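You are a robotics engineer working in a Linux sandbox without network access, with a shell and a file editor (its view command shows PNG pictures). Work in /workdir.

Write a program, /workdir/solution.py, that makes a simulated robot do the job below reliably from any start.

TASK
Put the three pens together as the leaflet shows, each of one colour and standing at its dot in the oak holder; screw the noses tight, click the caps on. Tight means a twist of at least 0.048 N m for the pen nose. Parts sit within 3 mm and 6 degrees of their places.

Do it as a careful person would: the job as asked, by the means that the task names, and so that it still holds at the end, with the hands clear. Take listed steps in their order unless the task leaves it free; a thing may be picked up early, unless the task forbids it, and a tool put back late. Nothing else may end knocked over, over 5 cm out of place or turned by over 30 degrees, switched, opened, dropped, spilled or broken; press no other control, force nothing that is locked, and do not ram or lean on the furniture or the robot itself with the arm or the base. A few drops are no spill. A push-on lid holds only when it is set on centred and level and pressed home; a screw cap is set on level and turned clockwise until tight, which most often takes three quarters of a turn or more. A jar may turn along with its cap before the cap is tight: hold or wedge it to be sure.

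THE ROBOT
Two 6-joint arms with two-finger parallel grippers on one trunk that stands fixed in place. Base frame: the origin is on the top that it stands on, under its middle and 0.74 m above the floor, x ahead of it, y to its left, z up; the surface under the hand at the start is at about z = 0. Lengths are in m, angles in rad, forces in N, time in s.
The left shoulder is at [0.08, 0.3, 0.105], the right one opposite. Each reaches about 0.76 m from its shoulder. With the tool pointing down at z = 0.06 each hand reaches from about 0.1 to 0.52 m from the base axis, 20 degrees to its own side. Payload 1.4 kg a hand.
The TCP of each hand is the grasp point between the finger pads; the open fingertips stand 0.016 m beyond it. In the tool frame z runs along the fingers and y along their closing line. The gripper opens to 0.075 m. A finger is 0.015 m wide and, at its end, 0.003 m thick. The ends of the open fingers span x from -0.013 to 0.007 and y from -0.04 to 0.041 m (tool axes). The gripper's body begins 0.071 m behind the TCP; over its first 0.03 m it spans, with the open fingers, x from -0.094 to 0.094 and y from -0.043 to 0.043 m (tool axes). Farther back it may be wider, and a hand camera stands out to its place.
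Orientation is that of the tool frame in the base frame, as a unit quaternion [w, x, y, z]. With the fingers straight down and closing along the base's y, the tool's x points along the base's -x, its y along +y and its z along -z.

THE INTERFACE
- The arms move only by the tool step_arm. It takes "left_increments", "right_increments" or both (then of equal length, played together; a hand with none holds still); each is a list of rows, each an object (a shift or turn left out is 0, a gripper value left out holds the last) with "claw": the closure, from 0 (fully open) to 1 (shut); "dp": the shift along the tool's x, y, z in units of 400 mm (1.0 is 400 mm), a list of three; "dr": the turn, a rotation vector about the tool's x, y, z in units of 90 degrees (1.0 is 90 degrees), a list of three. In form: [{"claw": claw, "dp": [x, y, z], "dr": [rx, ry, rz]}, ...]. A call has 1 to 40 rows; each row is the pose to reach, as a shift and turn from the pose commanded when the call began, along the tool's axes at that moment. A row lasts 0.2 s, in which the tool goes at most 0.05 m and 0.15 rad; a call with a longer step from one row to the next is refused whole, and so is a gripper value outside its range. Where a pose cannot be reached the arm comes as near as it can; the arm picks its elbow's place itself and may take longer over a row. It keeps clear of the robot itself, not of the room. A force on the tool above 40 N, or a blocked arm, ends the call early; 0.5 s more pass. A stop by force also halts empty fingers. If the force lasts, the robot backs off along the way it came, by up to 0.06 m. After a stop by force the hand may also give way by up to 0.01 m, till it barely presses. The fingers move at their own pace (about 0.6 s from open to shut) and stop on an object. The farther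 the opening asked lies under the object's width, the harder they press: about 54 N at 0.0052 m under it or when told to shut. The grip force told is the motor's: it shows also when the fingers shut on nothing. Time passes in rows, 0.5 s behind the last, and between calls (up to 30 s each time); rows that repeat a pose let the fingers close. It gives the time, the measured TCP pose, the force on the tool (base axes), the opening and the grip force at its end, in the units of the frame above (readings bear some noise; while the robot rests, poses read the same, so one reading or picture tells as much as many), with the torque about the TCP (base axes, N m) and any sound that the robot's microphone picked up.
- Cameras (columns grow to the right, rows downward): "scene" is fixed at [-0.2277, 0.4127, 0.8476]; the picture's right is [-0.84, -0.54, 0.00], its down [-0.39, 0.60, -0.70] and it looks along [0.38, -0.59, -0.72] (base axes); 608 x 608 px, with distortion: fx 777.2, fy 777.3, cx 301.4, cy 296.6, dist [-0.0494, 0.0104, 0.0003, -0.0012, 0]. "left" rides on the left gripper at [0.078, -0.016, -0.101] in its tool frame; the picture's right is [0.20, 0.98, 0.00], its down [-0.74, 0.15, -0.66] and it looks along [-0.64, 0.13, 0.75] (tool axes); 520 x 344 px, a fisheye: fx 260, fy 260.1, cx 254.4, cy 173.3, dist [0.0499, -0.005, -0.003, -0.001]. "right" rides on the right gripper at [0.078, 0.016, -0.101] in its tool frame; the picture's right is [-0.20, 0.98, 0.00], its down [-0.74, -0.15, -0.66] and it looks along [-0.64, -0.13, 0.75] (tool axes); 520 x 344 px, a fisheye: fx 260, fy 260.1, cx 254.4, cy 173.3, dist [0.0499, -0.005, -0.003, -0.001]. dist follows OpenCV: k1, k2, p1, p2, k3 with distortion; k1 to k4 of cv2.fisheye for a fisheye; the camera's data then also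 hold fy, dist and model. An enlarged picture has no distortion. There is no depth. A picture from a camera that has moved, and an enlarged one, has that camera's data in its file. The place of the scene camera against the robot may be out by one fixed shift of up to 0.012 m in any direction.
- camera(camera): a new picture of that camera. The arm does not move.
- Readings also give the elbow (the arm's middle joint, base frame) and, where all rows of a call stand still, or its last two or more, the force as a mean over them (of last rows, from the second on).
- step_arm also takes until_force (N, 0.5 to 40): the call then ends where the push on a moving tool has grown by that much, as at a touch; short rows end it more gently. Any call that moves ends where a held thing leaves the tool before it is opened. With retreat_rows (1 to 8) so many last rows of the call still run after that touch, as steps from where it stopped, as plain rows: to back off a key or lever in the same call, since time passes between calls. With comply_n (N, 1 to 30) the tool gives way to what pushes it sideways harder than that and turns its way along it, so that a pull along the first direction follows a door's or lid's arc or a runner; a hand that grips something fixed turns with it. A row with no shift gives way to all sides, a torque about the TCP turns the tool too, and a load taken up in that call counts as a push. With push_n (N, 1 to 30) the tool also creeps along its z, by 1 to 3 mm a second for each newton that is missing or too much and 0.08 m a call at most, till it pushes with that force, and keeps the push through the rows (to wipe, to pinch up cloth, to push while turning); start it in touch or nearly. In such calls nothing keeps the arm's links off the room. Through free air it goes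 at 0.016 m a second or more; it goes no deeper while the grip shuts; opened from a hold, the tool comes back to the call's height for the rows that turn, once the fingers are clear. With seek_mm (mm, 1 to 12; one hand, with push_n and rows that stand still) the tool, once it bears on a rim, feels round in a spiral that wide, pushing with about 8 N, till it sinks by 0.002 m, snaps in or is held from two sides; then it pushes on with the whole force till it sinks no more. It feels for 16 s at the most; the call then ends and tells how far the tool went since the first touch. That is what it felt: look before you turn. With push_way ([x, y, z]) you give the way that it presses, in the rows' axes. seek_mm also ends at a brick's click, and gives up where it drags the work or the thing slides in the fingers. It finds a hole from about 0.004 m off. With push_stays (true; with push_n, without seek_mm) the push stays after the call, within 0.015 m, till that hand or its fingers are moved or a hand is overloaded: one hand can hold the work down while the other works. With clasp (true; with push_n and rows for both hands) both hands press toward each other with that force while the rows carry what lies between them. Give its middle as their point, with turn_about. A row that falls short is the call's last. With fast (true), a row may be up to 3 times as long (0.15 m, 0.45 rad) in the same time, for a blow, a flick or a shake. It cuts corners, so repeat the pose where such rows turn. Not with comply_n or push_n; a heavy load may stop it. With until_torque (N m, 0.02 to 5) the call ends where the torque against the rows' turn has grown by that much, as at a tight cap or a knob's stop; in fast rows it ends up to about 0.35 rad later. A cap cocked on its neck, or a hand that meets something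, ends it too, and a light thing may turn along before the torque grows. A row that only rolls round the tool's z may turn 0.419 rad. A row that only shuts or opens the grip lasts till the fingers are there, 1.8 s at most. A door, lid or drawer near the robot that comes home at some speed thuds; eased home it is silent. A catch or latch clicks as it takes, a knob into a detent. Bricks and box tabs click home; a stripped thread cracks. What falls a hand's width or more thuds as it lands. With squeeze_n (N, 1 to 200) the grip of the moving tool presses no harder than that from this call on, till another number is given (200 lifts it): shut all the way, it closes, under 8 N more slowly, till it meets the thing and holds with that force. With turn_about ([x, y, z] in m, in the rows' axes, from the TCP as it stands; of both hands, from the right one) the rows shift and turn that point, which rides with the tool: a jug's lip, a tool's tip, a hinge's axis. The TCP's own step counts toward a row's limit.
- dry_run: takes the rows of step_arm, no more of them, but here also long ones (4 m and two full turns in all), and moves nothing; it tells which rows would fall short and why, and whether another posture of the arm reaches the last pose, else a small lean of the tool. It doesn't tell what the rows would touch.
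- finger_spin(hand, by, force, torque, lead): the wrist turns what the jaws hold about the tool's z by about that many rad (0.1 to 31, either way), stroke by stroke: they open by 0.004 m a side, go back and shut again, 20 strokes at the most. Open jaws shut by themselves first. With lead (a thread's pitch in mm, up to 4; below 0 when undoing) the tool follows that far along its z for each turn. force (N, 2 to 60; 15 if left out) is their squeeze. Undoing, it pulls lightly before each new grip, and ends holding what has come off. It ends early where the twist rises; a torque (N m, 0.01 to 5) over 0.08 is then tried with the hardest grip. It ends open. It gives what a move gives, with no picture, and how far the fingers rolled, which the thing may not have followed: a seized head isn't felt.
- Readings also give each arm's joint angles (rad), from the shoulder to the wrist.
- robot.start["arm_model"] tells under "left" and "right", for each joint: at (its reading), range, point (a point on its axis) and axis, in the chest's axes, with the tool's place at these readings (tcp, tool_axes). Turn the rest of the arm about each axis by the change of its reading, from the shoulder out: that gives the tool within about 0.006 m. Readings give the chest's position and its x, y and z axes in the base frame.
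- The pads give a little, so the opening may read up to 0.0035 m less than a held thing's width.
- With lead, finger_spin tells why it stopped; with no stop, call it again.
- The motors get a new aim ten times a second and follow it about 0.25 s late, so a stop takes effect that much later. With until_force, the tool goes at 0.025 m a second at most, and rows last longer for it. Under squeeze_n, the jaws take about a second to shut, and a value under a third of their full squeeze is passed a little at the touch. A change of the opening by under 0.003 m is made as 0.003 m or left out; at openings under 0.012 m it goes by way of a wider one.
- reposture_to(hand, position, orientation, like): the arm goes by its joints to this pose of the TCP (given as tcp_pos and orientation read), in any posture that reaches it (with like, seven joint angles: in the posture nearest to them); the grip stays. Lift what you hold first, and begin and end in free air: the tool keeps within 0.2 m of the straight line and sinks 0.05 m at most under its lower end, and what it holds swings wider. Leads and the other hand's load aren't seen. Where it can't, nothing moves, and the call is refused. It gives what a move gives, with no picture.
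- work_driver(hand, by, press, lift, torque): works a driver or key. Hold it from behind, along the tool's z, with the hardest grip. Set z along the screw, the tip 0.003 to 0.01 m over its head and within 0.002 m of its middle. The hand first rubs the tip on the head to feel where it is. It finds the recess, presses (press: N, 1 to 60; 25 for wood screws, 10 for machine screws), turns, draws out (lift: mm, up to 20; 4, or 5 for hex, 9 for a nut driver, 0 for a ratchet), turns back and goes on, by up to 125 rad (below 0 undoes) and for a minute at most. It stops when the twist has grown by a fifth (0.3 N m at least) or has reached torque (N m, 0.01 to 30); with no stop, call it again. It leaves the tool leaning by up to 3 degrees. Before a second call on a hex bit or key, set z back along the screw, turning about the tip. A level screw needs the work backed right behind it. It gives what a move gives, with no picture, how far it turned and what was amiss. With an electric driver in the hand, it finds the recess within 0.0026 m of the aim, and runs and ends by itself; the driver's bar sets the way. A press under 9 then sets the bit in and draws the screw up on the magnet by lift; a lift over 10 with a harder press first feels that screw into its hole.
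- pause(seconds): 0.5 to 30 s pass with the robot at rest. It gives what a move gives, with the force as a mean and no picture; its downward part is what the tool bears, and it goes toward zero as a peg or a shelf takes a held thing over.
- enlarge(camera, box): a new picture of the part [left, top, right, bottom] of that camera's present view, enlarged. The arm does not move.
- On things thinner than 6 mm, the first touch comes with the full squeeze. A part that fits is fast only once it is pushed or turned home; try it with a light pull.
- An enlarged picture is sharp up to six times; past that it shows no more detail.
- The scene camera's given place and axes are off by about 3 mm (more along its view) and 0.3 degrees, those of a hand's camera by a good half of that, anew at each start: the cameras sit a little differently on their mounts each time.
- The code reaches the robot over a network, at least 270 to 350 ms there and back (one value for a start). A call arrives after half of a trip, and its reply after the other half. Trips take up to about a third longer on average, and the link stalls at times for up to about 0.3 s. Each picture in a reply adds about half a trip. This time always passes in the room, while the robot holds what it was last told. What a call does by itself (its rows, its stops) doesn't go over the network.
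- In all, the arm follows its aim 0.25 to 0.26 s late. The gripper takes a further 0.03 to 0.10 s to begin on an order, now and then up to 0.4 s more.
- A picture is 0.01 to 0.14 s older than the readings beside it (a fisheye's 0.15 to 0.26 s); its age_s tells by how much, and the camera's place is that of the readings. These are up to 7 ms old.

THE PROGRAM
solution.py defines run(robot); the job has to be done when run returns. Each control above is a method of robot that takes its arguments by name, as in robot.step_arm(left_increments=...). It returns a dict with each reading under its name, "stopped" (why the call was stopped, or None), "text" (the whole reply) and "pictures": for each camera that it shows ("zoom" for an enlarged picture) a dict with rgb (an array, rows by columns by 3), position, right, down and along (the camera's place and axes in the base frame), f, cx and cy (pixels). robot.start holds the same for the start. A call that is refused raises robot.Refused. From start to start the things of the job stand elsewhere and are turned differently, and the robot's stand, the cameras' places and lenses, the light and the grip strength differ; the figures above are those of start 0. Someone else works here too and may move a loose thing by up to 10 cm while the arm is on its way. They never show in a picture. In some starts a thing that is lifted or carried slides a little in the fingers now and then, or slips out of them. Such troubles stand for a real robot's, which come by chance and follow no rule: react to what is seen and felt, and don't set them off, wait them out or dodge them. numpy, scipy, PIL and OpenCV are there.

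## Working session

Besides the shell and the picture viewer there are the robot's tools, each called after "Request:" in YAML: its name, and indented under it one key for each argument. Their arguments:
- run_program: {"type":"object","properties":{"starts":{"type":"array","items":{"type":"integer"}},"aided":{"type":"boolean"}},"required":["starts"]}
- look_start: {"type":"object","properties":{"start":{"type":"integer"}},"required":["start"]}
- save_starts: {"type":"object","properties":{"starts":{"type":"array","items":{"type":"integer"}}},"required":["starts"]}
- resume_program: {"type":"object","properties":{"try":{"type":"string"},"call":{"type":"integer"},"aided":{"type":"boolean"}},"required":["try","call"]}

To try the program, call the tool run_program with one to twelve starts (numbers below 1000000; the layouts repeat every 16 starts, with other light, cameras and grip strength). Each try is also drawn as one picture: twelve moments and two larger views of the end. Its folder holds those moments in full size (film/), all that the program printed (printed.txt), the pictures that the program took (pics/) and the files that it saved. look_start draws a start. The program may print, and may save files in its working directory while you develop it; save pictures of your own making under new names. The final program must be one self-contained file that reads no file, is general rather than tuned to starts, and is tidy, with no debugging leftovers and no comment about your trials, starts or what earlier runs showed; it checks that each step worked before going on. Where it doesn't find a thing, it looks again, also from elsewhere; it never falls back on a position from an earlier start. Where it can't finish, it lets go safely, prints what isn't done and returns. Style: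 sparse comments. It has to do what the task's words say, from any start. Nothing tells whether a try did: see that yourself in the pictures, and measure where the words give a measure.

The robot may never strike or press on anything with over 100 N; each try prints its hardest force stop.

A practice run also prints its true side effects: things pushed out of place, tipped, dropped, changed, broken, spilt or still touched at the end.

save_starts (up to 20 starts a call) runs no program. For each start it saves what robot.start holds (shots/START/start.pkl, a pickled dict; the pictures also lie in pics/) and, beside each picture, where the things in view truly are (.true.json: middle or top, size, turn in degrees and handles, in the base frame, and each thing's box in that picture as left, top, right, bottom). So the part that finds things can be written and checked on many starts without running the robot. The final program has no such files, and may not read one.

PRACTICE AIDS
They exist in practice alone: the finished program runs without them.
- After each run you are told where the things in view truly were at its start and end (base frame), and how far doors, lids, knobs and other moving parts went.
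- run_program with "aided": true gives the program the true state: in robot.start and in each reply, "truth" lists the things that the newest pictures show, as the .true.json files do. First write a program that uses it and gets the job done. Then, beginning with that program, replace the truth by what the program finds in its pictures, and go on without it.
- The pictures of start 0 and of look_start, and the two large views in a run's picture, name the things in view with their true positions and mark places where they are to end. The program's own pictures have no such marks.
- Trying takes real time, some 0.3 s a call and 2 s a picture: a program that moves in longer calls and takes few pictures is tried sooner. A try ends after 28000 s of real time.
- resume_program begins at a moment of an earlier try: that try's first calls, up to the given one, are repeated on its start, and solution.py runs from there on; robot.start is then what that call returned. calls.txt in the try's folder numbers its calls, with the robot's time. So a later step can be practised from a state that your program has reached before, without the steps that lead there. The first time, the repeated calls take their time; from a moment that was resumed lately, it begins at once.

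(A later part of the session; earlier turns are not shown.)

```bash
cd /workdir && cat src/c_things.py src/d_arm.py
```

```text
# Per kind, from its lower end: the coloured cylinders (radius, from, to), the rims that bound the colour
# (radius, height, colour inside or outside, visible angles from the near side) and steel contours (radius, height).
SHAPES = {
    "barrel": dict(length=0.076, grip=0.056, sway=0.05, sides=[(0.00645, 0, 0.066)],
                   rims=[(0.00645, 0, 1, 0, 1.3), (0.0048, 0.066, -1, 0, 1.4), (0.00645, 0.066, 1, 1.3, 2.1)], steel=[]),
    "refill": dict(length=0.104, grip=0.076, sway=0.05, sides=[(0.00286, 0.050, 0.079)],
                   rims=[(0.00286, 0.050, 1, 0, 1.3), (0.0013, 0.084, -1, 0, 0.6)],
                   steel=[[(0.0016, 0), (0.0028, 0.002), (0.0028, 0.05)], [(0.00125, 0.085), (0.00125, 0.1)]]),
    "nose": dict(length=0.036, grip=0.022, sway=0.004, sides=[(0.00705, 0, 0.003), (0.00603, 0.003, 0.022)],
                 rims=[(0.00705, 0, 1, 0, 1.4), (0.00705, 0.003, 1, 1.3, 1.9), (0.00603, 0.022, -1, 0, 1.1)], steel=[]),
    "cap": dict(length=0.059, grip=0.040, sway=0.008, sides=[(0.0077, 0, 0.052)],
                rims=[(0.0077, 0, 1, 0, 1.3), (0.0077, 0.052, -1, 0, 1.1)], steel=[]),
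}
# Heights of the parts' lower ends in a finished pen in the holder.
SEATS = {"barrel": 0.006, "refill": 0.010, "nose": 0.072, "cap": 0.075}
HOLE_RADIUS = 0.00666
DOT_RADIUS = 0.008

# Per fixture: half its depth and length, its height, the spacing along its rows,
# and for each row its offset and the height on which it stands.
FIXTURES = {
    "holder": dict(half=(0.035, 0.105), top=0.034, pitch=0.065, rows={"dot": (-0.019, 0.0342)}),
    "barrel rack": dict(half=(0.055, 0.070), top=0.028, pitch=0.050,
                        rows={"barrel": (0.032, 0.005), "refill": (-0.032, 0.005)}),
    "cap rack": dict(half=(0.0548, 0.0697), top=0.012, pitch=0.050,
                     rows={"cap": (0.032, 0.012), "nose": (-0.032, 0.012)}),
}
HOLE_OFFSET = 0.008


class Fixture:
    """The holder or a rack; colours gives for each of its rows the colours in their order."""

    def __init__(self, name, T=np.eye(4), colours=None):
        self.name, self.T, self.colours = name, T, colours
        self.half, self.top, self.pitch, self.rows = FIXTURES[name].values()

    def place(self, row, index):
        x, z = self.rows.get(row, (HOLE_OFFSET, self.top))
        return np.array([x, (index - 1) * self.pitch, z])

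    def colour_height(self, row):
        if row not in SHAPES:
            return self.top
        foot, sides = self.rows[row][1], SHAPES[row]["sides"]
        return (max(self.top, foot + sides[0][1]) + foot + sides[-1][2]) / 2

    def stock(self):
        return [Part(row, colour, self.T @ shift(self.place(row, index)), self)
                for row in self.rows if row in SHAPES for index, colour in enumerate(self.colours[row])]

    def corners(self):
        return np.array([[-1, -1, 0], [1, -1, 0], [1, 1, 0], [-1, 1, 0]]) * [*self.half, 0] + UP * self.top

    def outline(self, eye):
        outline = Outline()
        for P, Q in zip(self.corners(), np.roll(self.corners(), -1, 0)):
            along = unit(Q - P)
            out = np.cross(along, UP)
            kind = "oak" if self.name == "holder" else "dark"
            down = UP * self.top * (kind == "dark" and (eye - P) @ out > 0)
            count = int(np.linalg.norm(Q - P) / 0.004)
            outline.line(P + 0.004 * along - down, Q - 0.004 * along - down, out, kind, count)
        for index, colour in enumerate(self.colours.get("dot", ())):
            outline.arc(self.place("dot", index), DOT_RADIUS, 0, np.pi, 1, colour, 20)
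            outline.arc(self.place("hole", index), HOLE_RADIUS, 0, np.pi, 1, "dark", 20)
        return outline

    def marks(self):
        return [(apply(self.T, self.place("dot", i)), c) for i, c in enumerate(self.colours.get("dot", ()))] * 3

    def solid(self):
        """Points (x, y, z, radius) that stand for it in clearance checks."""
        x, y = np.meshgrid(np.linspace(-1, 1, 9) * self.half[0], np.linspace(-1, 1, 15) * self.half[1])
        return np.c_[apply(self.T, np.c_[x.ravel(), y.ravel(), np.full(x.size, self.top)]), np.zeros(x.size)]


class Part:
    """T is the pose of its lower end, with z up its axis; shown is the stretch of it that is bare."""

    def __init__(self, kind, colour, T, fixture):
        self.kind, self.colour, self.T, self.fixture = kind, colour, T, fixture
        self.length, self.grip, self.sway, self.sides, self.rims, self.steel = SHAPES[kind].values()
        self.radius, self.band = self.sides[-1][0], (self.sides[0][1], self.sides[-1][2])
        self.shown = [max(0.0, round(fixture.top - T[2, 3], 6)), self.length]

    def __str__(self):
        return f"{self.colour} {self.kind}"

    def at(self, height):
        return apply(self.T, UP * height)

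    def outline(self, eye):
        outline = Outline()
        toward = heading(eye)
        for radius, low, high in self.sides:
            edge = np.arccos(min(1, radius / np.hypot(*eye[:2])))
            low, high = max(low, self.shown[0]) + 0.0005, min(high, self.shown[1]) - 0.0005
            for angle in (toward - edge, toward + edge) if high > low else ():
                e = np.array([np.cos(angle), np.sin(angle), 0])
                outline.line(radius * e + UP * low, radius * e + UP * high, e, self.colour, 2 + int((high - low) / 0.0015))
        for contour in self.steel:
            for (r0, z0), (r1, z1) in zip(contour, contour[1:]):
                for side in (-1, 1) if self.shown[0] <= z0 and z1 <= self.shown[1] else ():
                    e = rot(UP * (toward + side * np.pi / 2))[:, 0]
                    outline.line(r0 * e + UP * z0, r1 * e + UP * z1, e, "steel", 3 + int((z1 - z0) / 0.002))
            if contour[0][1] == self.shown[0] == 0 < self.shown[1]:
                outline.arc(UP * 0, contour[0][0], toward, 1.1, 1, "steel", 6)
        for radius, z, sign, first, last in self.rims:
            for side in (-1, 1) if self.shown[0] <= z <= self.shown[1] else ():
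                count = 1 + int(radius * (last - first) / 0.0008)
                outline.arc(UP * z, radius, toward + side * (first + last) / 2, (last - first) / 2, sign, self.colour, count)
        return outline

    def marks(self):
        low, high = max(self.band[0], self.shown[0]), min(self.band[1], self.shown[1])
        return [(self.at(z), self.colour) for z in np.linspace(low, high, 5)[1:-1] if high > low]

    def solid(self):
        heights = np.linspace(0.7 * self.radius, self.length - 0.7 * self.radius, 14)
        return np.c_[self.at(heights[:, None]), np.full(14, self.radius)]

    def hides(self, eye, X):
        """Whether the part stands between the eye and each of the points."""
        eye, X = apply(inv(self.T), eye), apply(inv(self.T), X)
        way = X - eye
        t = np.clip(-(way[:, :2] @ eye[:2]) / ((way[:, :2] ** 2).sum(1) + 1e-12), 0, 1)
        ends = np.sort((np.array(self.shown) - eye[2]) / (way[:, 2:] + 1e-12), 1)
        t = np.clip(t, ends[:, 0], ends[:, 1])
        off = np.linalg.norm(eye[:2] + t[:, None] * way[:, :2], axis=1)
        return (off < self.radius + 0.001) & (t > 0) & (t < 1 - 1e-3)


def gripper_distance(P, gap):
    """About how far points (tool frame) lie from the fingers, their carriage and the wrist."""
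    x, y, z = P[..., 0], np.abs(P[..., 1]), P[..., 2]
    back = np.interp(z, [-0.05, -0.04, -0.02, 0, 0.016], [-0.1, -0.066, -0.041, -0.023, -0.009])
    thick = np.interp(z, [-0.05, -0.01, 0.016], [0.034, 0.009, 0.003])
    finger = np.maximum.reduce([0.75 * (back - x), x - 0.006, gap / 2 - y, y - gap / 2 - thick, z - 0.016, -0.06 - z])
    body = np.maximum.reduce([-0.1 - x, x - 0.01, y - max(0.045, gap / 2 + 0.034), z + 0.055, -0.1 - z])
    wrist = np.maximum.reduce([np.hypot(x + 0.044, y) - 0.032, z + 0.075, -0.24 - z])
    return np.minimum.reduce([finger, body, wrist])


def gripper_solid(gap, camera):
    """Points (x, y, z, radius) in the tool frame on the hand's outer corners and its camera."""
    wide = max(0.045, gap / 2 + 0.034)
    side = np.array([[0, gap / 2 + 0.002, 0.014, 0.003], [-0.02, gap / 2 + 0.006, 0, 0.003],
                     [-0.06, gap / 2 + 0.02, -0.04, 0.005], [-0.097, wide - 0.003, -0.055, 0.003],
                     [-0.097, wide - 0.003, -0.095, 0.003], [0.005, wide - 0.003, -0.055, 0.003]])
    middle = [[-0.097, 0, -0.055, 0.003], [-0.044, 0, -0.13, 0.035], [-0.044, 0, -0.2, 0.04], [*camera, 0.03]]
    return np.vstack([side, side * [1, -1, 1, 1], middle])
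class Arm:
    """One arm and its camera. Poses are true ones unless they are called read or commanded."""

    def __init__(self, robot, side):
        self.robot, self.side = robot, side
        self.kin = Kinematics(robot.start, side)
        self.q = self.kin.rest
        self.note(robot.start)
        self.command = self.read
        self.aim = self.last_seen = self.q
        self.lens = View(robot.start["pictures"][side])
        self.mount = inv(self.read) @ self.lens.T
        self.bias = np.zeros(6)
        # How far each joint stops short of its aim after moving down or up.
        self.lag = np.array([[-0.01, -0.01, -0.02, -0.015, -0.012, -0.013], [0.008, 0.01, 0.02, 0.015, 0.012, 0.013]])

    def note(self, reply):
        w, x, y, z = reply[self.side + "_orientation"]
        self.read = pose(Rotation.from_quat([x, y, z, w]).as_matrix(), reply[self.side + "_tcp_pos"])
        self.q = self.kin.inverse(self.read, self.q)[0]
        self.angles = list(reply[self.side + "_joint angles"])
        self.gap = reply[self.side + "_finger_gap"]
        self.force = np.array(reply[self.side + "_wrist_force"])
        self.twist = reply[self.side + "_ft_torque"][2]
        return reply

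    @property
    def T(self):
        return self.kin.forward(self.q + self.bias)

    def seen_at(self, T):
        self.bias = self.kin.inverse(T, self.q + self.bias)[0] - self.q
        self.last_seen = self.q

    def solid(self, T, gap):
        points = gripper_solid(gap, self.mount[:3, 3])
        return np.c_[apply(T, points[:, :3]), points[:, 3]]

    def way_since_seen(self):
        return np.abs(self.q - self.last_seen).max()

    def doubt(self, rough):
        """Weights for the camera's pose error, which grows with the way since it was last seen."""
        T, axes, points = self.kin.chain(self.q + self.bias)
        J = np.vstack([np.cross(axes, (T @ self.mount)[:3, 3] - points).T, axes.T])
        way = 1 if rough else self.way_since_seen()
        spread = min(0.001 + 0.01 * way, 0.012) ** 2 * J @ J.T + np.diag([0.0001 + 0.001 * way] * 3 + [0.0005] * 3) ** 2
        return np.linalg.inv(np.linalg.cholesky(spread))

    def joints(self, T, near=None):
        """The joint readings at the true pose T, and their margin to the limits."""
        q, margin = self.kin.inverse(T, None if near is None else near + self.bias)
        q = q - self.bias
        if margin > -1:
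            margin = min((q - self.kin.limits[:, 0]).min(), (self.kin.limits[:, 1] - q).min())
        return q, margin

    def rows(self, aims, gap=None):
        rows = []
        for q in aims:
            step = inv(self.command) @ self.kin.forward(q)
            rows.append({"dp": (step[:3, 3] / 0.4).tolist(), "dr": (rotvec(step[:3, :3]) / (np.pi / 2)).tolist()})
            if gap is not None:
                rows[-1]["claw"] = float(np.clip(1 - gap / 0.075, 0, 1))
        return rows

    def play(self, aims, gap=None, **options):
        way, last = [self.aim], self.command
        for q in np.clip(aims, self.kin.limits[:, 0] + 0.003, self.kin.limits[:, 1] - 0.003):
            T = self.kin.forward(q)
            jump, last = difference(T, last), T
            count = int(max(np.linalg.norm(jump[:3]) / 0.035, np.linalg.norm(jump[3:]) / 0.135))
            if count and len(way) > 1: dbg('  SPLIT', len(way), len(aims), q - way[-1])  #D
            way += list(np.linspace(way[-1], q, count + 2)[1:])
        for first in range(1, len(way), 40):
            some = way[first:first + 40]
            reply = self.note(self.robot.step_arm(**{self.side + "_increments": self.rows(some, gap)}, **options))
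            self.aim = some[-1]
            self.command = self.kin.forward(self.aim)
            if reply["stopped"]:
                self.aim, self.command = self.q, self.read
                break
            if "out of reach" in reply["text"]:
                self.resync()
                return dict(reply, stopped="out of reach")
        return reply

    def line(self, q, T, step):
        """Joint readings along the straight way from q to the true pose T."""
        start = self.kin.forward(q + self.bias)
        d = difference(T, start)
        count = int(max(1, np.ceil(np.linalg.norm(d[:3]) / step), np.ceil(np.linalg.norm(d[3:]) / 0.115)))
        way = []
        for t in np.arange(1, count + 1) / count:
            q = self.joints(pose(rot(t * d[3:]) @ start[:3, :3], start[:3, 3] + t * d[:3]), q)[0]
            way.append(q)
        return way

    def follow(self, way, gap=None, learn=True, **options):
        """Go through these joint readings, leading each joint by its friction."""
        way = np.array(way)
        steps = np.diff(np.vstack([self.q, way]), axis=0)
        left = way[-1] - self.q
        lead = np.where(np.abs(steps) > 0.002, np.sign(steps), np.sign(left) * (np.abs(left) > 0.002))
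        aims = way + self.lag.mean(0) + lead * np.diff(self.lag, axis=0) / 2
        start = self.q
        reply = self.play([*aims, aims[-1], aims[-1]], gap, **options)
        if learn and not reply["stopped"]:
            for j in np.flatnonzero(lead[-1]):
                miss = np.clip(way[-1, j] - self.q[j], -0.02, 0.02)
                stuck = abs(self.q[j] - start[j]) < 0.001
                self.lag[int(lead[-1, j] > 0), j] += miss if stuck else 0.6 * miss
            self.lag = np.clip(self.lag, [[-0.045], [0.002]], [[-0.002], [0.045]])
        return reply

    def go(self, *poses, step=0.02, **options):
        way = [self.q]
        for T in poses:
            way += self.line(way[-1], T, step)
        return self.follow(way[1:], **options)

    def sweep(self, *corners):
        """Joint readings from the present ones through the corners, in steps that a row can take."""
        way = [self.q]
        for q in corners:
            far = np.linalg.norm(self.kin.forward(q)[:3, 3] - self.kin.forward(way[-1])[:3, 3])
            way += list(np.linspace(way[-1], q, 2 + int(max(np.linalg.norm(q - way[-1]) / 0.085, far / 0.018)))[1:])
        return way[1:]

    def settle(self, T, tolerance, tries=4, point=np.zeros(3)):
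        """Approach T again and again until that point of the tool is within the tolerance; friction scatters it."""
        for attempt in range(tries):
            miss = apply(self.T, point) - apply(T, point)
            turn = np.linalg.norm(difference(self.T, T)[3:])
            if np.hypot(*miss[:2]) < tolerance * (1 + attempt / 15) and abs(miss[2]) < max(tolerance, 0.0012) and turn < 0.02:
                break
            if np.linalg.norm(miss) > 0.006 or turn > 0.06:
                self.go(T, step=0.004)
            else:
                self.approach(T)
        dbg('    settled', attempt, miss * 1e3)  #D

    def push(self, force, rows=3, **options):
        """Press straight down with that force."""
        way = (self.T[:3, :3].T @ -UP).tolist()
        reply = self.note(self.robot.step_arm(**{self.side + "_increments": [{"dp": [0, 0, 0]}] * rows},
                                              push_n=force, push_way=way, **options))
        self.aim, self.command = self.q, self.read
        return reply

    def jaws(self, gap, **options):
        return self.play([self.aim] * 3, gap, **options)

    def approach(self, T):
        """Back off and come down to T, so that every joint arrives from the same side each time."""
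        q = self.joints(T, self.q)[0]
        back = self.joints(shift(UP * 0.002) @ T, q)[0] - q
        back = np.where(back < -0.001, np.minimum(back, -0.007), np.maximum(back, 0.007))
        way, joint = (back < 0).astype(int), np.arange(6)
        if not self.play([q + back + self.lag[1 - way, joint]] * 3 + [q + self.lag[way, joint]] * 3)["stopped"]:
            self.lag[way, joint] += 0.3 * np.clip(q - self.q, -0.008, 0.008)

    def leaning(self, T):
        """Joint readings at T's place, with the tool leaning outward as far as the joints need."""
        axis = np.cross(unit((T[:3, 3] - self.kin.base) * [1, 1, 0]), UP)
        for lean in np.arange(0, 0.7, 0.07):
            q, margin = self.joints(pose(rot(axis * lean) @ T[:3, :3], T[:3, 3]))
            if margin > 0.06:
                return q

    def elbow_in(self, q):
        """Whether the elbow stays over the table; there may be a wall beside it."""
        return abs(self.kin.chain(q)[2][2, 1]) < abs(self.kin.base[1]) + 0.1

    def short_rows(self, way):
        text = self.robot.dry_run(**{self.side + "_increments": self.rows(way)})["text"]
        found = re.search(r"fall short: row ([\d, ]+)", text)
        return {int(n) - 1 for n in re.findall(r"\d+", found[1])} if found else set()

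    def passes(self, way):
        return all(map(self.elbow_in, way[3:])) and not self.short_rows(way[::-1][::1 + len(way) // 40][::-1])

    def reaches(self, *poses, spare=0.0):
        """Whether the arm gets to these true poses, and nearer its base by spare, without meeting the robot."""
        if not all(margin > 0.03 and self.elbow_in(q) for q, margin in map(self.joints, poses)):
            return False
        for detour in (False, True):
            way, last, rows = [], self.T, set()
            for T in poses:
                first, end = (heading(U[:3, 3] - self.kin.base) for U in (last, T))
                if detour and np.linalg.norm((T - last)[:2, 3]) > 0.03:
                    for angle in np.linspace(first, end, 2 + int(abs(end - first) / 0.8)):
                        way.append(self.joints(tool(angle, rad(10), self.kin.base + rot(UP * angle) @ [0.26, 0, 0.1]))[0])
                rows.add(len(way))
                way.append(self.joints(shift(-spare * rot(UP * end)[:, 0]) @ T)[0])
                last = T
            if not rows & self.short_rows(way):
                return True
        return False

    def resync(self):
        """After calls that move the command by themselves: command a known pose again."""
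        x, y, z, w = Rotation.from_matrix(self.read[:3, :3]).as_quat()
        self.aim, self.command = self.q, self.read
        with contextlib.suppress(self.robot.Refused):
            self.note(self.robot.reposture_to(hand=self.side, position=self.read[:3, 3].tolist(),
                                              orientation=[w, x, y, z], like=self.angles))

    def picture(self, around=None):
        """The whole view, or an enlarged one of what lies around some points in the camera's frame."""
        if around is None:
            view = View(self.robot.camera(camera=self.side)["pictures"][self.side])
        else:
            uv, limit = self.lens.pixels(around), np.array(self.lens.rgb.shape[1::-1])
            margin = 0.045 * self.lens.f[0] / np.linalg.norm(around.mean(0))
            size = int(np.clip(np.ptp(uv, axis=0).max() + margin, limit.min() / 6 + 1, limit.min()))
            corner = np.clip((uv.min(0) + uv.max(0) - size) / 2, 0, limit - size)
            box = [int(v) for v in (*corner, *(corner + size))]
            view = View(self.robot.enlarge(camera=self.side, box=box)["pictures"]["zoom"])
        self.read = view.T @ inv(self.mount)
        self.q = self.kin.inverse(self.read, self.q)[0]
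        return view
```

```bash
cd /workdir && cat src/e_bench.py
```

```text
def coloured_spots(view, camera):
    """For each colour, the rays (base frame) to the patches of that colour."""
    spots = {}
    for colour in COLOURS:
        mask = (cv2.blur(tint(view.rgb, colour), (2, 2), anchor=(1, 1)) > 0.16).astype(np.uint8)
        _, _, stats, centres = cv2.connectedComponentsWithStats(mask)
        rays = view.rays(centres[1:][(stats[1:, 4] > 8) & (stats[1:, 4] < 2500)]) @ camera[:3, :3].T
        spots[colour] = rays[rays[:, 2] < -0.3]
    return spots


def guess_fixtures(view, camera):
    """Fixtures whose rows would explain three evenly spaced patches of the three colours."""
    spots, eye = coloured_spots(view, camera), camera[:3, 3]
    for name in FIXTURES:
        model = Fixture(name)
        points = {row: {c: eye + rays * (model.colour_height(row) - eye[2]) / rays[:, 2:] for c, rays in spots.items()}
                  for row in model.rows}
        row = next(iter(model.rows))
        for order in itertools.permutations(COLOURS):
            for A, B, C in itertools.product(*(points[row][c] for c in order)):
                if abs(np.linalg.norm(C - A) / model.pitch - 2) > 0.35 or np.linalg.norm(A + C - 2 * B) > 0.016:
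                    continue
                R = rot(UP * (heading(C - A) - np.pi / 2))
                T = pose(R, ((A + B + C) / 3 - R @ model.place(row, 1)) * [1, 1, 0])
                colours = {row: order}
                for other in list(model.rows)[1:]:
                    near = [{c: np.linalg.norm((X - apply(T, model.place(other, i)))[:, :2], axis=1).min(initial=0.022)
                             for c, X in points[other].items()} for i in range(3)]
                    best = min(itertools.permutations(COLOURS), key=lambda o: sum(n[c] for n, c in zip(near, o)))
                    if sum(n[c] < 0.018 for n, c in zip(near, best)) >= 2:
                        colours[other] = best
                if len(colours) == len(model.rows):
                    yield Fixture(name, T, colours)


class Bench:
    """What stands where, as the hand cameras have seen it."""

    def __init__(self, right, left):
        self.right, self.left = right, left
        self.fixtures, self.parts = {}, []
        self.held, self.hold = None, np.eye(4)
        self.middles = [0.0]

    def part(self, kind, colour):
        return next(p for p in self.parts if (p.kind, p.colour) == (kind, colour))

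    def carry_along(self):
        part = self.held
        if part:
            part.T = self.right.T @ self.hold
            if self.right.gap < part.radius:
                self.held, part.fixture = None, None
                raise Trouble(f"the {part} has slipped out of the fingers")

    def visible(self, thing, camera, arm):
        """The thing's outline (base frame) without what the parts and the hands hide."""
        eye = camera[:3, 3]
        outline = Outline().join(thing.outline(apply(inv(thing.T), eye)), thing.T)
        hidden = np.zeros(len(outline.X), bool)
        for part in self.parts:
            if part is not thing:
                hidden |= part.hides(eye, outline.X)
        rays, far = unit(outline.X - eye)[:, None], np.linalg.norm(outline.X - eye, axis=1)[:, None]
        steps = np.arange(0.06, 0.17, 0.002)
        P = apply(arm.mount @ inv(camera), eye + rays * steps[:, None])
        hidden |= ((gripper_distance(P, arm.gap) < 0.0015) & (steps < far)).any(1)
        if arm is self.left:
            P = apply(inv(self.right.T), outline.X[:, None] - rays * np.arange(0, 0.1, 0.002)[:, None])
            hidden |= (gripper_distance(P, self.right.gap) < 0.001).any(1)
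        return Outline().join(outline, keep=~hidden)

    def scene(self, fixture, camera, arm, skip=None):
        outline = self.visible(fixture, camera, arm)
        for part in self.parts if fixture.name != "holder" else ():
            if part.fixture is fixture and part is not skip:
                outline.join(self.visible(part, camera, arm))
        return outline

    def sightings(self, view):
        """The fixtures in a picture of the right hand, each with the camera's pose in its frame."""
        arm, best = self.right, {}
        camera = arm.T @ arm.mount
        for fixture in guess_fixtures(view, camera):
            self.parts = fixture.stock()
            U, share, count = fit([view], inv(camera), lambda U: self.scene(fixture, inv(U), arm),
                                  lambda U: difference(inv(U), camera) / ([0.015] * 3 + [0.06] * 3), (9, 6, 4, 2))
            if share > 0.55: dbg('  guess', fixture.name, fixture.T[:2, 3], share, count)  #D
            if share > 0.66 and count > max(110, best.get(fixture.name, [0])[0]):
                best[fixture.name] = count, fixture, arm.q, inv(U @ fixture.T)
        self.parts = []
        return list(best.values())

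    def arrange(self, sightings):
        """Place the fixtures, together with the joints' offsets, so that all sightings agree."""
        arm = self.right
        self.fixtures = {fixture.name: fixture for _, fixture, _, _ in sorted(sightings, key=lambda s: s[0])}
        names = list(self.fixtures)

        def places(x):
            return {n: pose(rot(UP * a), [px, py, 0]) for n, (px, py, a) in zip(names, x[6:].reshape(-1, 3))}

        def errors(x):
            misses = [difference(arm.kin.forward(q + x[:6]) @ arm.mount, places(x)[fixture.name] @ camera)
                      for _, fixture, q, camera in sightings]
            return np.r_[(np.array(misses) / ([0.003] * 3 + [0.012] * 3)).ravel(), x[:6] / 0.04]

        first = [v for f in self.fixtures.values() for v in (*f.T[:2, 3], heading(f.T[:3, 0]))]
        x = least_squares(errors, np.r_[np.zeros(6), first], loss="soft_l1").x
        arm.bias = x[:6]
        for name, T in places(x).items():
            self.fixtures[name].T = T
        self.parts = [part for fixture in self.fixtures.values() for part in fixture.stock()]
        self.holder = self.fixtures["holder"]
        dbg('arranged', x[:6] * 57.3, x[6:].reshape(-1, 3) * [1e3, 1e3, 57.3], np.abs(errors(x)).max())  #D

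    def look(self, fixture, arm=None, zoom=(), skip=None):
        """Find the hand's true pose from the fixture's edges; zoom holds points to enlarge."""
        arm = arm or self.right
        views = [arm.picture()]
        camera = arm.T @ arm.mount
        self.carry_along()

        def refit(T, rough, reaches):
            weights = arm.doubt(rough)
            return fit(views, T, lambda U: self.scene(fixture, inv(U), arm, skip),
                       lambda U: weights @ difference(inv(U), camera), reaches)

        rough = arm.way_since_seen() > 0.3
        T, share, count = refit(inv(camera), rough, (9, 6, 4, 2) if rough else (6, 3, 2))
        dbg('  look', arm.side, fixture.name, rough, share, count, difference(inv(T), camera) * ([1e3] * 3 + [57.3] * 3))  #D
        if share < 0.8:
            marks = [(apply(inv(camera), X), colour) for thing in (*self.fixtures.values(), *self.parts)
                     if thing is not self.held for X, colour in thing.marks()]
            turns = [best_turn(views[0], marks, rad(9), rad(4))]
            if share < 0.5:
                turns += [pose(rot(rad([x, y, 0]))) for x in (-4, 0, 4) for y in (-4, 0, 4)]
            other = max((refit(turn @ inv(camera), True, (9, 6, 4, 2)) for turn in turns), key=lambda f: f[2])
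            if other[2] > 1.15 * count:
                (T, share, count), rough = other, True
                dbg('  look AGAIN', share, count, difference(inv(T), camera) * ([1e3] * 3 + [57.3] * 3))  #D
        if share < 0.6: overlay(views[0], T, self.scene(fixture, inv(T), arm, skip), 'lost')  #D
        if share < 0.5 or count < 40:
            raise Trouble(f"the {arm.side} camera does not find the {fixture.name}")
        if zoom:
            views.append(arm.picture(apply(T, zoom)))
            T = refit(T, rough, (2, 2))[0]
        arm.seen_at(inv(T) @ inv(arm.mount))
        self.carry_along()
        keep(self, arm, views)  #D
        return views[-1]

    def sight(self, arm, view, part, height, span, lean=0.004):
        """Where the part's point at that height shows, against where it is thought to be.

        Gives two ways across the line of sight (sideways, upward), the offsets along them,
        its lean as a rotation vector, and the share of its outline that was found.
        """
        camera = arm.T @ arm.mount
        anchor = part.T @ shift(UP * height)
        outline = self.visible(part, camera, arm)
        outline = Outline().join(outline, inv(anchor), view.shows(view.pixels(apply(inv(camera), outline.X)), 10))
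        if len(outline.X) < 6:
            return np.zeros((2, 3)), np.zeros(2), np.zeros(3), 0.0
        start = inv(camera) @ anchor
        ray, axis = unit(start[:3, 3]), start[:3, 2]
        side = unit(np.cross(axis, ray))
        ways, turns = np.array([side, np.cross(ray, side), ray]), np.array([side, np.cross(axis, side), axis])

        def prior(U):
            d = difference(U, start)
            return np.r_[ways @ d[:3] / [span, span, 1e-5], turns @ d[3:] / [1e-4, lean, 1e-4]]

        pivot = shift(UP * (part.grip - height))
        leans = sorted(np.arange(-int(lean / 0.012), int(lean / 0.012) + 1) * 0.012, key=abs)
        starts = [start @ pivot @ pose(rot(turns[1] @ start[:3, :3] * a)) @ inv(pivot) for a in leans]
        T, share, count = fit([view], best_place(view, starts, outline, part.colour, span), lambda U: outline, prior, (4, 2, 2))
        d = difference(T, start)
        band = (outline.kind == part.colour) & (outline.along[:, 2] > 0.95)
        # Steel edges match almost anything, so a refill's band must show its colour too.
        if part.steel and band.any():
            middle = view.pixels(apply(T, (outline.X - part.radius * outline.out)[band]))
            share *= np.median(tint(view.colours(middle[None]), part.colour)) > 0.07
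            dbg('    band', band.sum(), np.median(tint(view.colours(middle[None]), part.colour)))  #D
        dbg('    sight', arm.side, str(part), share, count, ways[:2] @ d[:3] * 1e3, 'lean', turns[1] @ d[3:] * 57.3)  #D
        overlay(view, T, outline, arm.side[0] + part.kind)  #D
        return ways[:2] @ camera[:3, :3].T, ways[:2] @ d[:3], camera[:3, :3] @ d[3:], share

    def compare(self, target, height, span, sway):
        """See the held part's foot and the target from both hands; errors common to both cancel."""
        part = self.held
        zoom = [target.at(height) if target else part.at(0), part.at(max(0, part.band[0] - 0.008))]
        views = [self.look(self.holder, arm, zoom) for arm in (self.right, self.left)]
        rise = 0.0
        for thing, z in ([(target, height)] if target else []) + [(part, 0.0)]:
            above = self.sight(self.right, views[0], thing, z, span)
            beside = self.sight(self.left, views[1], thing, z, span, sway if thing is part else 0.004)
            if min(above[3], beside[3]) < 0.3:
                raise Trouble(f"the {thing} does not show where it should")
            move = np.linalg.solve([above[0][0], *beside[0]], [above[1][0], *beside[1]])
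            if thing is target:
                rise = move[2]
                target.T = shift(move - UP * rise) @ target.T
            else:
                part.T = pose(rot(beside[2]) @ part.T[:3, :3], part.at(0) + move - UP * rise)
        self.hold = inv(self.right.T) @ part.T
        self.middles.append(apply(self.hold, UP * part.grip)[1])
        dbg('  hold', apply(self.hold, UP * part.grip) * 1e3, self.hold[:3, 2] * 57.3, 'rise', rise * 1e3)  #D

    def grasp(self, yaw, pitch, X):
        """The hand's pose that has X midway between the pads."""
        return tool(yaw, pitch, X) @ shift([0, -np.median(self.middles), 0])

    def holding(self, yaw, pitch, X):
        """The hand's pose that has the held part upright with its foot at X."""
        R = tool(yaw, pitch)[:3, :3]
        R = swing(R @ self.hold[:3, 2], UP) @ R
        return pose(R, X - R @ self.hold[:3, 3])

    def obstacles(self, arm, ignore=()):
        other = self.left if arm is self.right else self.right
        things = [t for t in (*self.fixtures.values(), *self.parts)
                  if t not in ignore and not (t is self.held and arm is self.right)]
        return np.vstack([t.solid() for t in things] + [other.solid(other.T, other.gap)])

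    def clearance(self, arm, T, gap, obstacles):
        """How far the hand and its load, at T, stay from the obstacles and from the table."""
        hand = arm.solid(T, gap)
        balls = hand[-1:]
        if self.held and arm is self.right:
            load = self.held.solid()
            balls = np.vstack([balls, np.c_[apply(T @ self.hold @ inv(self.held.T), load[:, :3]), load[:, 3]]])
        apart = np.linalg.norm(balls[:, None, :3] - obstacles[:, :3], axis=2) - balls[:, 3:] - obstacles[:, 3]
        fingers = gripper_distance(apply(inv(T), obstacles[:, :3]), gap) - obstacles[:, 3]
        return min(apart.min(), fingers.min(), (hand[:, 2] - hand[:, 3]).min())

    def room_behind(self, arm, T, gap):
        """How far the hand stays from the leaflet, should its easel stand right behind the fixtures."""
        back = self.holder.T[:3, 0] * np.sign(self.holder.T[0, 0])
        edge = max((apply(f.T, f.corners()) @ back).max() for f in self.fixtures.values())
        hand = arm.solid(T, gap)
        return (0.89 * (edge + 0.5 * hand[:, 2] - hand[:, :3] @ back) - hand[:, 3]).min()

    def risk(self, arm, poses, gap, ignore=()):
        """Zero for poses well clear of everything, about one where the hand touches."""
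        obstacles = self.obstacles(arm, ignore)
        near = min(self.clearance(arm, T, gap, obstacles) for T in poses)
        behind = min(self.room_behind(arm, T, gap) for T in poses)
        return max(0, 1 - near / 0.02) ** 2 + 0.2 * max(0, 1 - behind / 0.015)
```

```bash
cd /workdir && sed -n 1,270p src/f_job.py
```

```text
OPEN = 0.03
PITCH = {"barrel": rad(20), "refill": rad(20), "nose": 0.0, "cap": rad(10)}
TIGHT = 0.048
THREAD_TURNS = 3.5
SCREW_PRESS = 22
WEDGE = (0.036, 0.052)
TIP = SEATS["refill"] + SHAPES["refill"]["length"]

# Places (x, y, yaw) of the right hand from which it searches the table.
LOOKOUTS = [(0.2, -0.36, -80), (0.2, -0.13, -80), (0.2, -0.19, 80), (0.19, 0.0, 90), (0.19, 0.05, 80)]
MORE_LOOKOUTS = [(0.16, 0.09, 90), (0.22, -0.05, 60), (0.22, -0.12, 90), (0.22, -0.25, 90), (0.22, -0.2, -60),
                 (0.22, -0.3, -90), (0.22, -0.43, -80), (0.16, -0.5, 0)]

# Where a part stood, from what height and at what turn against its rack it was taken, and how it lay in the hand.
Pickup = collections.namedtuple("Pickup", "place over turn hold")


def scatter(attempt, radius):
    """Sideways offsets that try the middle first and then all round it."""
    return radius * min(attempt, 1) * rot(UP * 2.4 * attempt)[:, 0]


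class Job:
    def __init__(self, robot):
        self.setbacks = Trouble, robot.Refused
        self.right, self.left = Arm(robot, "right"), Arm(robot, "left")
        self.bench = Bench(self.right, self.left)
        self.done, self.retries = [], 0
        self.watching = "aside"
        self.yaw = self.taken = None
        self.turns, self.free = 0.0, []

    def survey(self):
        arm, bench = self.right, self.bench
        sightings = bench.sightings(arm.lens)
        self.left.follow(self.left.sweep(self.left.leaning(self.rest_pose(self.left))))
        for number, (x, y, yaw) in enumerate(LOOKOUTS + MORE_LOOKOUTS):
            if number >= len(LOOKOUTS) and len({s[1].name for s in sightings}) == len(FIXTURES):
                break
            q = arm.leaning(tool(rad(yaw), 0, [x, y, 0.16]))
            if q is not None and arm.passes(arm.sweep(q)):
                arm.follow(arm.sweep(q))
                sightings += bench.sightings(arm.picture())
        missing = set(FIXTURES) - {s[1].name for s in sightings}
        if missing:
            raise Trouble("could not find the " + " and the ".join(sorted(missing)))
        bench.arrange(sightings)

    def travel(self, arm, T, gap=None):
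        """Go to T over everything, by the safest of some ways that the arm can take."""
        bench, start = self.bench, arm.T
        end = arm.joints(T)[0]
        ways = [arm.sweep(end)]
        for rise, bulge in itertools.product((0, 0.02, 0.04, 0.06, 0.09, 0.12), (0, 0.025, -0.025)):
            height = min(start[2, 3], T[2, 3]) + rise
            tops = [arm.leaning(shift(UP * max(0, height - U[2, 3])) @ U) for U in (start, T)]
            if all(q is not None for q in tops):
                middle = arm.kin.forward(np.mean(tops, 0) + arm.bias)
                out = unit((middle[:3, 3] - arm.kin.base) * [1, 1, 0])
                over = arm.leaning(shift(out * bulge) @ middle)
                if over is not None:
                    ways.append(arm.sweep(tops[0], over, tops[1], end))

        def cost(way):
            poses = [arm.kin.forward(q + arm.bias) for q in way]
            between = [U for U in poses if min(np.linalg.norm((U - E)[:2, 3]) for E in (start, T)) > 0.008]
            return bench.risk(arm, between or poses[-1:], max(arm.gap, gap or 0)) + 0.001 * len(way)

        for value, way in sorted(((cost(way), way) for way in ways), key=lambda c: c[0])[:8]:
            if value < 0.9 and arm.passes(way):
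                dbg('travel', arm.side, T[:3, 3], 'cost', value, len(way), 'top', max(arm.kin.forward(q)[2, 3] for q in way))  #D
                way = [arm.q, *way]
                stopped = arm.follow(way[1:], gap)["stopped"]
                bench.carry_along()
                if not stopped or np.linalg.norm((arm.T - T)[:3, 3]) < 0.008:
                    return
                arm.follow(way[np.argmin(np.linalg.norm(way - arm.q, axis=1))::-1])
        dbg('costs', sorted(round(cost(w), 2) for w in ways))  #D
        raise Trouble(f"the {arm.side} arm finds no free way")

    def rest_pose(self, arm):
        outward = np.sign(arm.kin.base[1])
        return tool(0, rad(10), arm.kin.base + [0.16, 0.035 * outward, 0.17])

    def stand_aside(self):
        """Take the left hand out of the right one's way."""
        if self.watching != "aside":
            self.watching = None
            self.travel(self.left, self.rest_pose(self.left))
            self.watching = "aside"

    def watch(self, index):
        """Bring the left camera to a side view of that pen's place."""
        arm, bench = self.left, self.bench
        if self.watching == index:
            return
        hole = self.hole(index) * [1, 1, 0]
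        row = bench.holder.T[:3, 1] * np.sign(bench.holder.T[:3, 1] @ (arm.kin.base - hole))
        probe = hole + [np.cross(row, UP) * aside + UP * z for aside in (-0.004, 0, 0.004) for z in np.linspace(0.07, 0.13, 7)]
        others = [p for p in bench.parts if np.linalg.norm(p.at(0)[:2] - hole[:2]) > 0.02 and p is not bench.held]
        options = []
        for turn, far in itertools.product(rad([0, -8, 8, 12, 16]), (0.2, 0.23)):
            way = rot(UP * turn) @ row
            T = tool(heading(-way), rad(40), hole + way * far + UP * 0.145)
            eye = (T @ arm.mount)[:3, 3]
            hidden, in_line = (np.any([p.hides(eye, eye + k * (probe - eye)) for p in others], 0).mean() for k in (1, 2))
            options.append((bench.risk(arm, [T], arm.gap) + 0.3 * hidden + 0.1 * in_line + far + 0.1 * abs(turn), T))
        T = self.first_in_reach(arm, [(cost, [T], T) for cost, T in options])
        self.watching = None
        self.travel(arm, T)
        bench.look(bench.holder, arm)
        if np.linalg.norm((arm.T - T)[:3, 3]) > 0.008:
            arm.go(T, step=0.005)
        self.watching = index

    def first_in_reach(self, arm, options):
        """Of (cost, poses, result), the cheapest result whose poses the arm reaches; on a retry, another nearly as good."""
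        options = sorted(options, key=lambda o: o[0])
        for spare in (0.008, 0.004, 0):
            reached = (o for o in options if o[0] < 1.3 and arm.reaches(*o[1], spare=spare))
            best = list(itertools.islice(reached, 1 + self.retries))
            if best:
                cost, poses, result = [o for o in best if o[0] < best[0][0] + 0.15][-1]
                dbg('choice', arm.side, cost, heading(-poses[0][:3, 0]) * 57.3, poses[0][:3, 3] * 1e3, spare)  #D
                return result
        raise Trouble(f"the {arm.side} arm cannot reach that place")

    def hole(self, index):
        return apply(self.bench.holder.T, self.bench.holder.place("hole", index))

    def seat(self, kind, index):
        return shift(self.hole(index) * [1, 1, 0] + UP * SEATS[kind])

    def come_down(self, fixture, T, heights, gap=None):
        """Take the right hand to the first height over T and down through the others, finding it anew at each."""
        self.travel(self.right, shift(UP * heights[0]) @ T, gap)
        self.bench.look(fixture)
        for height in heights[1:]:
            self.right.go(shift(UP * height) @ T, step=0.007)
            self.bench.look(fixture)
            self.right.settle(shift(UP * height) @ T, 0.001 if height == heights[-1] else 0.002)

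    def shut_on(self, part, squeeze=200):
        self.right.jaws(0, squeeze_n=squeeze)
        if not 2 * part.radius - 0.0035 < self.right.gap < 2 * part.sides[0][0] + 0.0008:
            raise Trouble(f"the fingers did not close on the {part}")

    def fetch(self, part, index):
        """Pick the part out of its rack."""
        arm, bench, rack = self.right, self.bench, part.fixture
        pitch, facing = PITCH[part.kind], heading(rack.T[:3, 0])
        over = max(p.at(p.length)[2] for p in bench.parts if p.fixture is rack) + 0.032 - part.at(part.grip)[2]
        options = []
        # A cap's clip lies along its rack's x: the pads must miss it.
        for turn in rad([-34, -17, 0, 17, 34] if part.kind == "cap" else np.arange(-120, 121, 10)):
            G = bench.grasp(facing + turn, pitch, part.at(part.grip))
            poses = [shift(UP * over) @ G, G]
            cost = bench.risk(arm, poses, OPEN, [part, rack]) - 0.1 * min(0.3, *(arm.joints(T)[1] for T in poses))
            if part.kind == "cap":
                poses += [tool(heading(bench.holder.T[:3, 0]) + turn, pitch, self.hole(index) + UP * z) for z in (0.08, 0.135)]
            options.append((cost, poses, (turn, G)))
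        if self.retries:
            beyond = shift(0.025 * unit((part.at(0) - arm.kin.base) * [1, 1, 0]))
            lookouts = [(cost, beyond @ poses[0]) for cost, poses, _ in options]
            self.travel(arm, self.first_in_reach(arm, [(c + bench.risk(arm, [T], OPEN), [T], T) for c, T in lookouts]), OPEN)
            bench.look(rack)
        turn, G = self.first_in_reach(arm, options)
        self.come_down(rack, G, (over, part.length - part.grip + 0.024, 0.012, 0), OPEN)
        self.shut_on(part)
        dbg('shut', str(part), arm.gap * 1e3, difference(arm.T, G)[:3] * 1e3)  #D
        bench.look(rack, skip=part)
        bench.held, bench.hold = part, inv(arm.T) @ part.T
        self.taken = Pickup(part.at(0), over, turn, bench.hold)
        arm.go(shift(UP * (part.shown[0] + 0.014)) @ arm.T, step=0.005)
        part.shown[0] = 0
        bench.carry_along()

    def bring(self, part, index, mouth, turns=rad([0, -15, 15, 30, -30])):
        """Carry the part to above the pen's place, whose top is at the height mouth."""
        arm, bench = self.right, self.bench
        facing, pitch, place = heading(bench.holder.T[:3, 0]), PITCH[part.kind], self.hole(index) * [1, 1, 0]
        pen = [p for p in bench.parts if np.linalg.norm(p.at(0)[:2] - place[:2]) < 0.02]
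        lowest = SEATS[part.kind] + 0.024 * (part.kind == "refill")
        options = []
        for rank, turn in enumerate(turns):
            poses = [bench.holding(facing + turn, pitch, place + UP * z) for z in (mouth + 0.012, lowest)]
            options.append((bench.risk(arm, poses, OPEN, [bench.holder, *pen]) + 0.03 * rank, poses, turn))
        self.yaw = facing + self.first_in_reach(arm, options)
        self.travel(arm, bench.holding(self.yaw, pitch, place + UP * (mouth + 0.012)))
        bench.look(bench.holder)
        self.watch(index)

    def holding(self, X, z):
        return self.bench.holding(self.yaw, PITCH[self.bench.held.kind], [X[0], X[1], z])

    def align(self, index, target, height, z, tolerance, span=0.002, aside=0):
        """Hold the part's foot at the height z, over the target's point or over the hole."""
        bench, part = self.bench, self.bench.held
        X = (target.at(height) if target else self.hole(index)) + aside
        slack = 1 + self.retries
        for attempt in range(6):
            self.right.settle(self.holding(X, z), tolerance, 12, bench.hold[:3, 3])
            bench.compare(target, height, span * slack, min(0.15, part.sway * slack ** 2))
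            span, slack = 0.002, 1
            X = (target.at(height) if target else self.hole(index)) + aside
            miss = part.at(0) - [X[0], X[1], z]
            dbg('align', str(part), attempt, (miss + aside) * 1e3, 'tilt', part.T[:2, 2] * 57.3)  #D
            truth(X)  #D
            if (np.hypot(*miss[:2]) < tolerance * (1.3 + attempt / 6) and abs(miss[2]) < max(tolerance, 0.002)
                    and part.T[2, 2] > np.cos(rad(1.5))):
                break
        if np.linalg.norm(miss) > tolerance + 0.003:
            raise Trouble(f"the {part} does not come to rest over its place")
        return X

    def lower(self, X, z):
        """Lower the part's foot toward the height z. Gives by how much it stays above."""
        self.right.go(self.holding(X, z), step=0.002, learn=False)
        self.bench.carry_along()
        dbg('lower', z, (self.bench.held.at(0) - [X[0], X[1], z]) * 1e3, 'F', self.right.force)  #D
        return self.bench.held.at(0)[2] - z

    def feel_in(self, fixture, X, mouth, depth):
        """Let the part feel its way into the opening under it. Tells whether it went that deep."""
        arm, bench = self.right, self.bench
        if self.lower(X, mouth - 0.006) > 0.003:
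            arm.push(10, seek_mm=3)
            arm.resync()
            bench.look(fixture)
            dbg('seek', (bench.held.at(0) - X) * 1e3, bench.held.at(0)[2])  #D
            if bench.held.at(0)[2] > mouth - 0.004:
                return False
        return all(bench.held.at(0)[2] < z or self.lower(X, z) < 0.006 for z in (mouth - 0.018, mouth - depth))

    def let_go(self, part, index):
        self.bench.held = None
        self.seated(part, index)
        self.back_off()

    def seated(self, part, index):
        """Note the part as sitting in its pen, with what it covers and what covers it."""
        bench = self.bench
        part.T, part.fixture = self.seat(part.kind, index), bench.holder
        pen = [p for p in bench.parts if p.colour == part.colour and p.fixture is bench.holder]
        for p in pen:
            p.T = self.seat(p.kind, index)
            p.shown = [max(0, bench.holder.top - SEATS[p.kind]), p.length]
            if p.kind == "refill":
                p.shown[0] = SEATS["barrel"] + SHAPES["barrel"]["length"] - SEATS["refill"]

    def check_seat(self, part, index):
        bench = self.bench
        self.watch(index)
        height = (max(part.band[0], part.shown[0]) + part.band[1]) / 2
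        view = bench.look(bench.holder, self.left, [part.at(height - 0.015), part.at(height + 0.015)])
        _, offset, lean, share = bench.sight(self.left, view, part, height, 0.005, 0.02)
        dbg('CHECK', str(part), offset * 1e3, np.linalg.norm(lean) * 57.3, share)  #D
        truth(part.at(0))  #D
        if share < 0.3 or abs(offset[1]) > (0.0025 if part.kind == "refill" else 0.0016) or abs(offset[0]) > 0.006:
            raise Trouble(f"the {part} does not sit in its place")

    def insert(self, part, index):
        """A barrel into its hole, or a refill into its barrel."""
        bench = self.bench
        barrel = bench.part("barrel", part.colour) if part.kind == "refill" else None
        mouth = barrel.at(barrel.length)[2] if barrel else bench.holder.top
        self.bring(part, index, mouth)
        self.align(index, barrel, 0.066, mouth + 0.009, 0.004, span=0.008)
```

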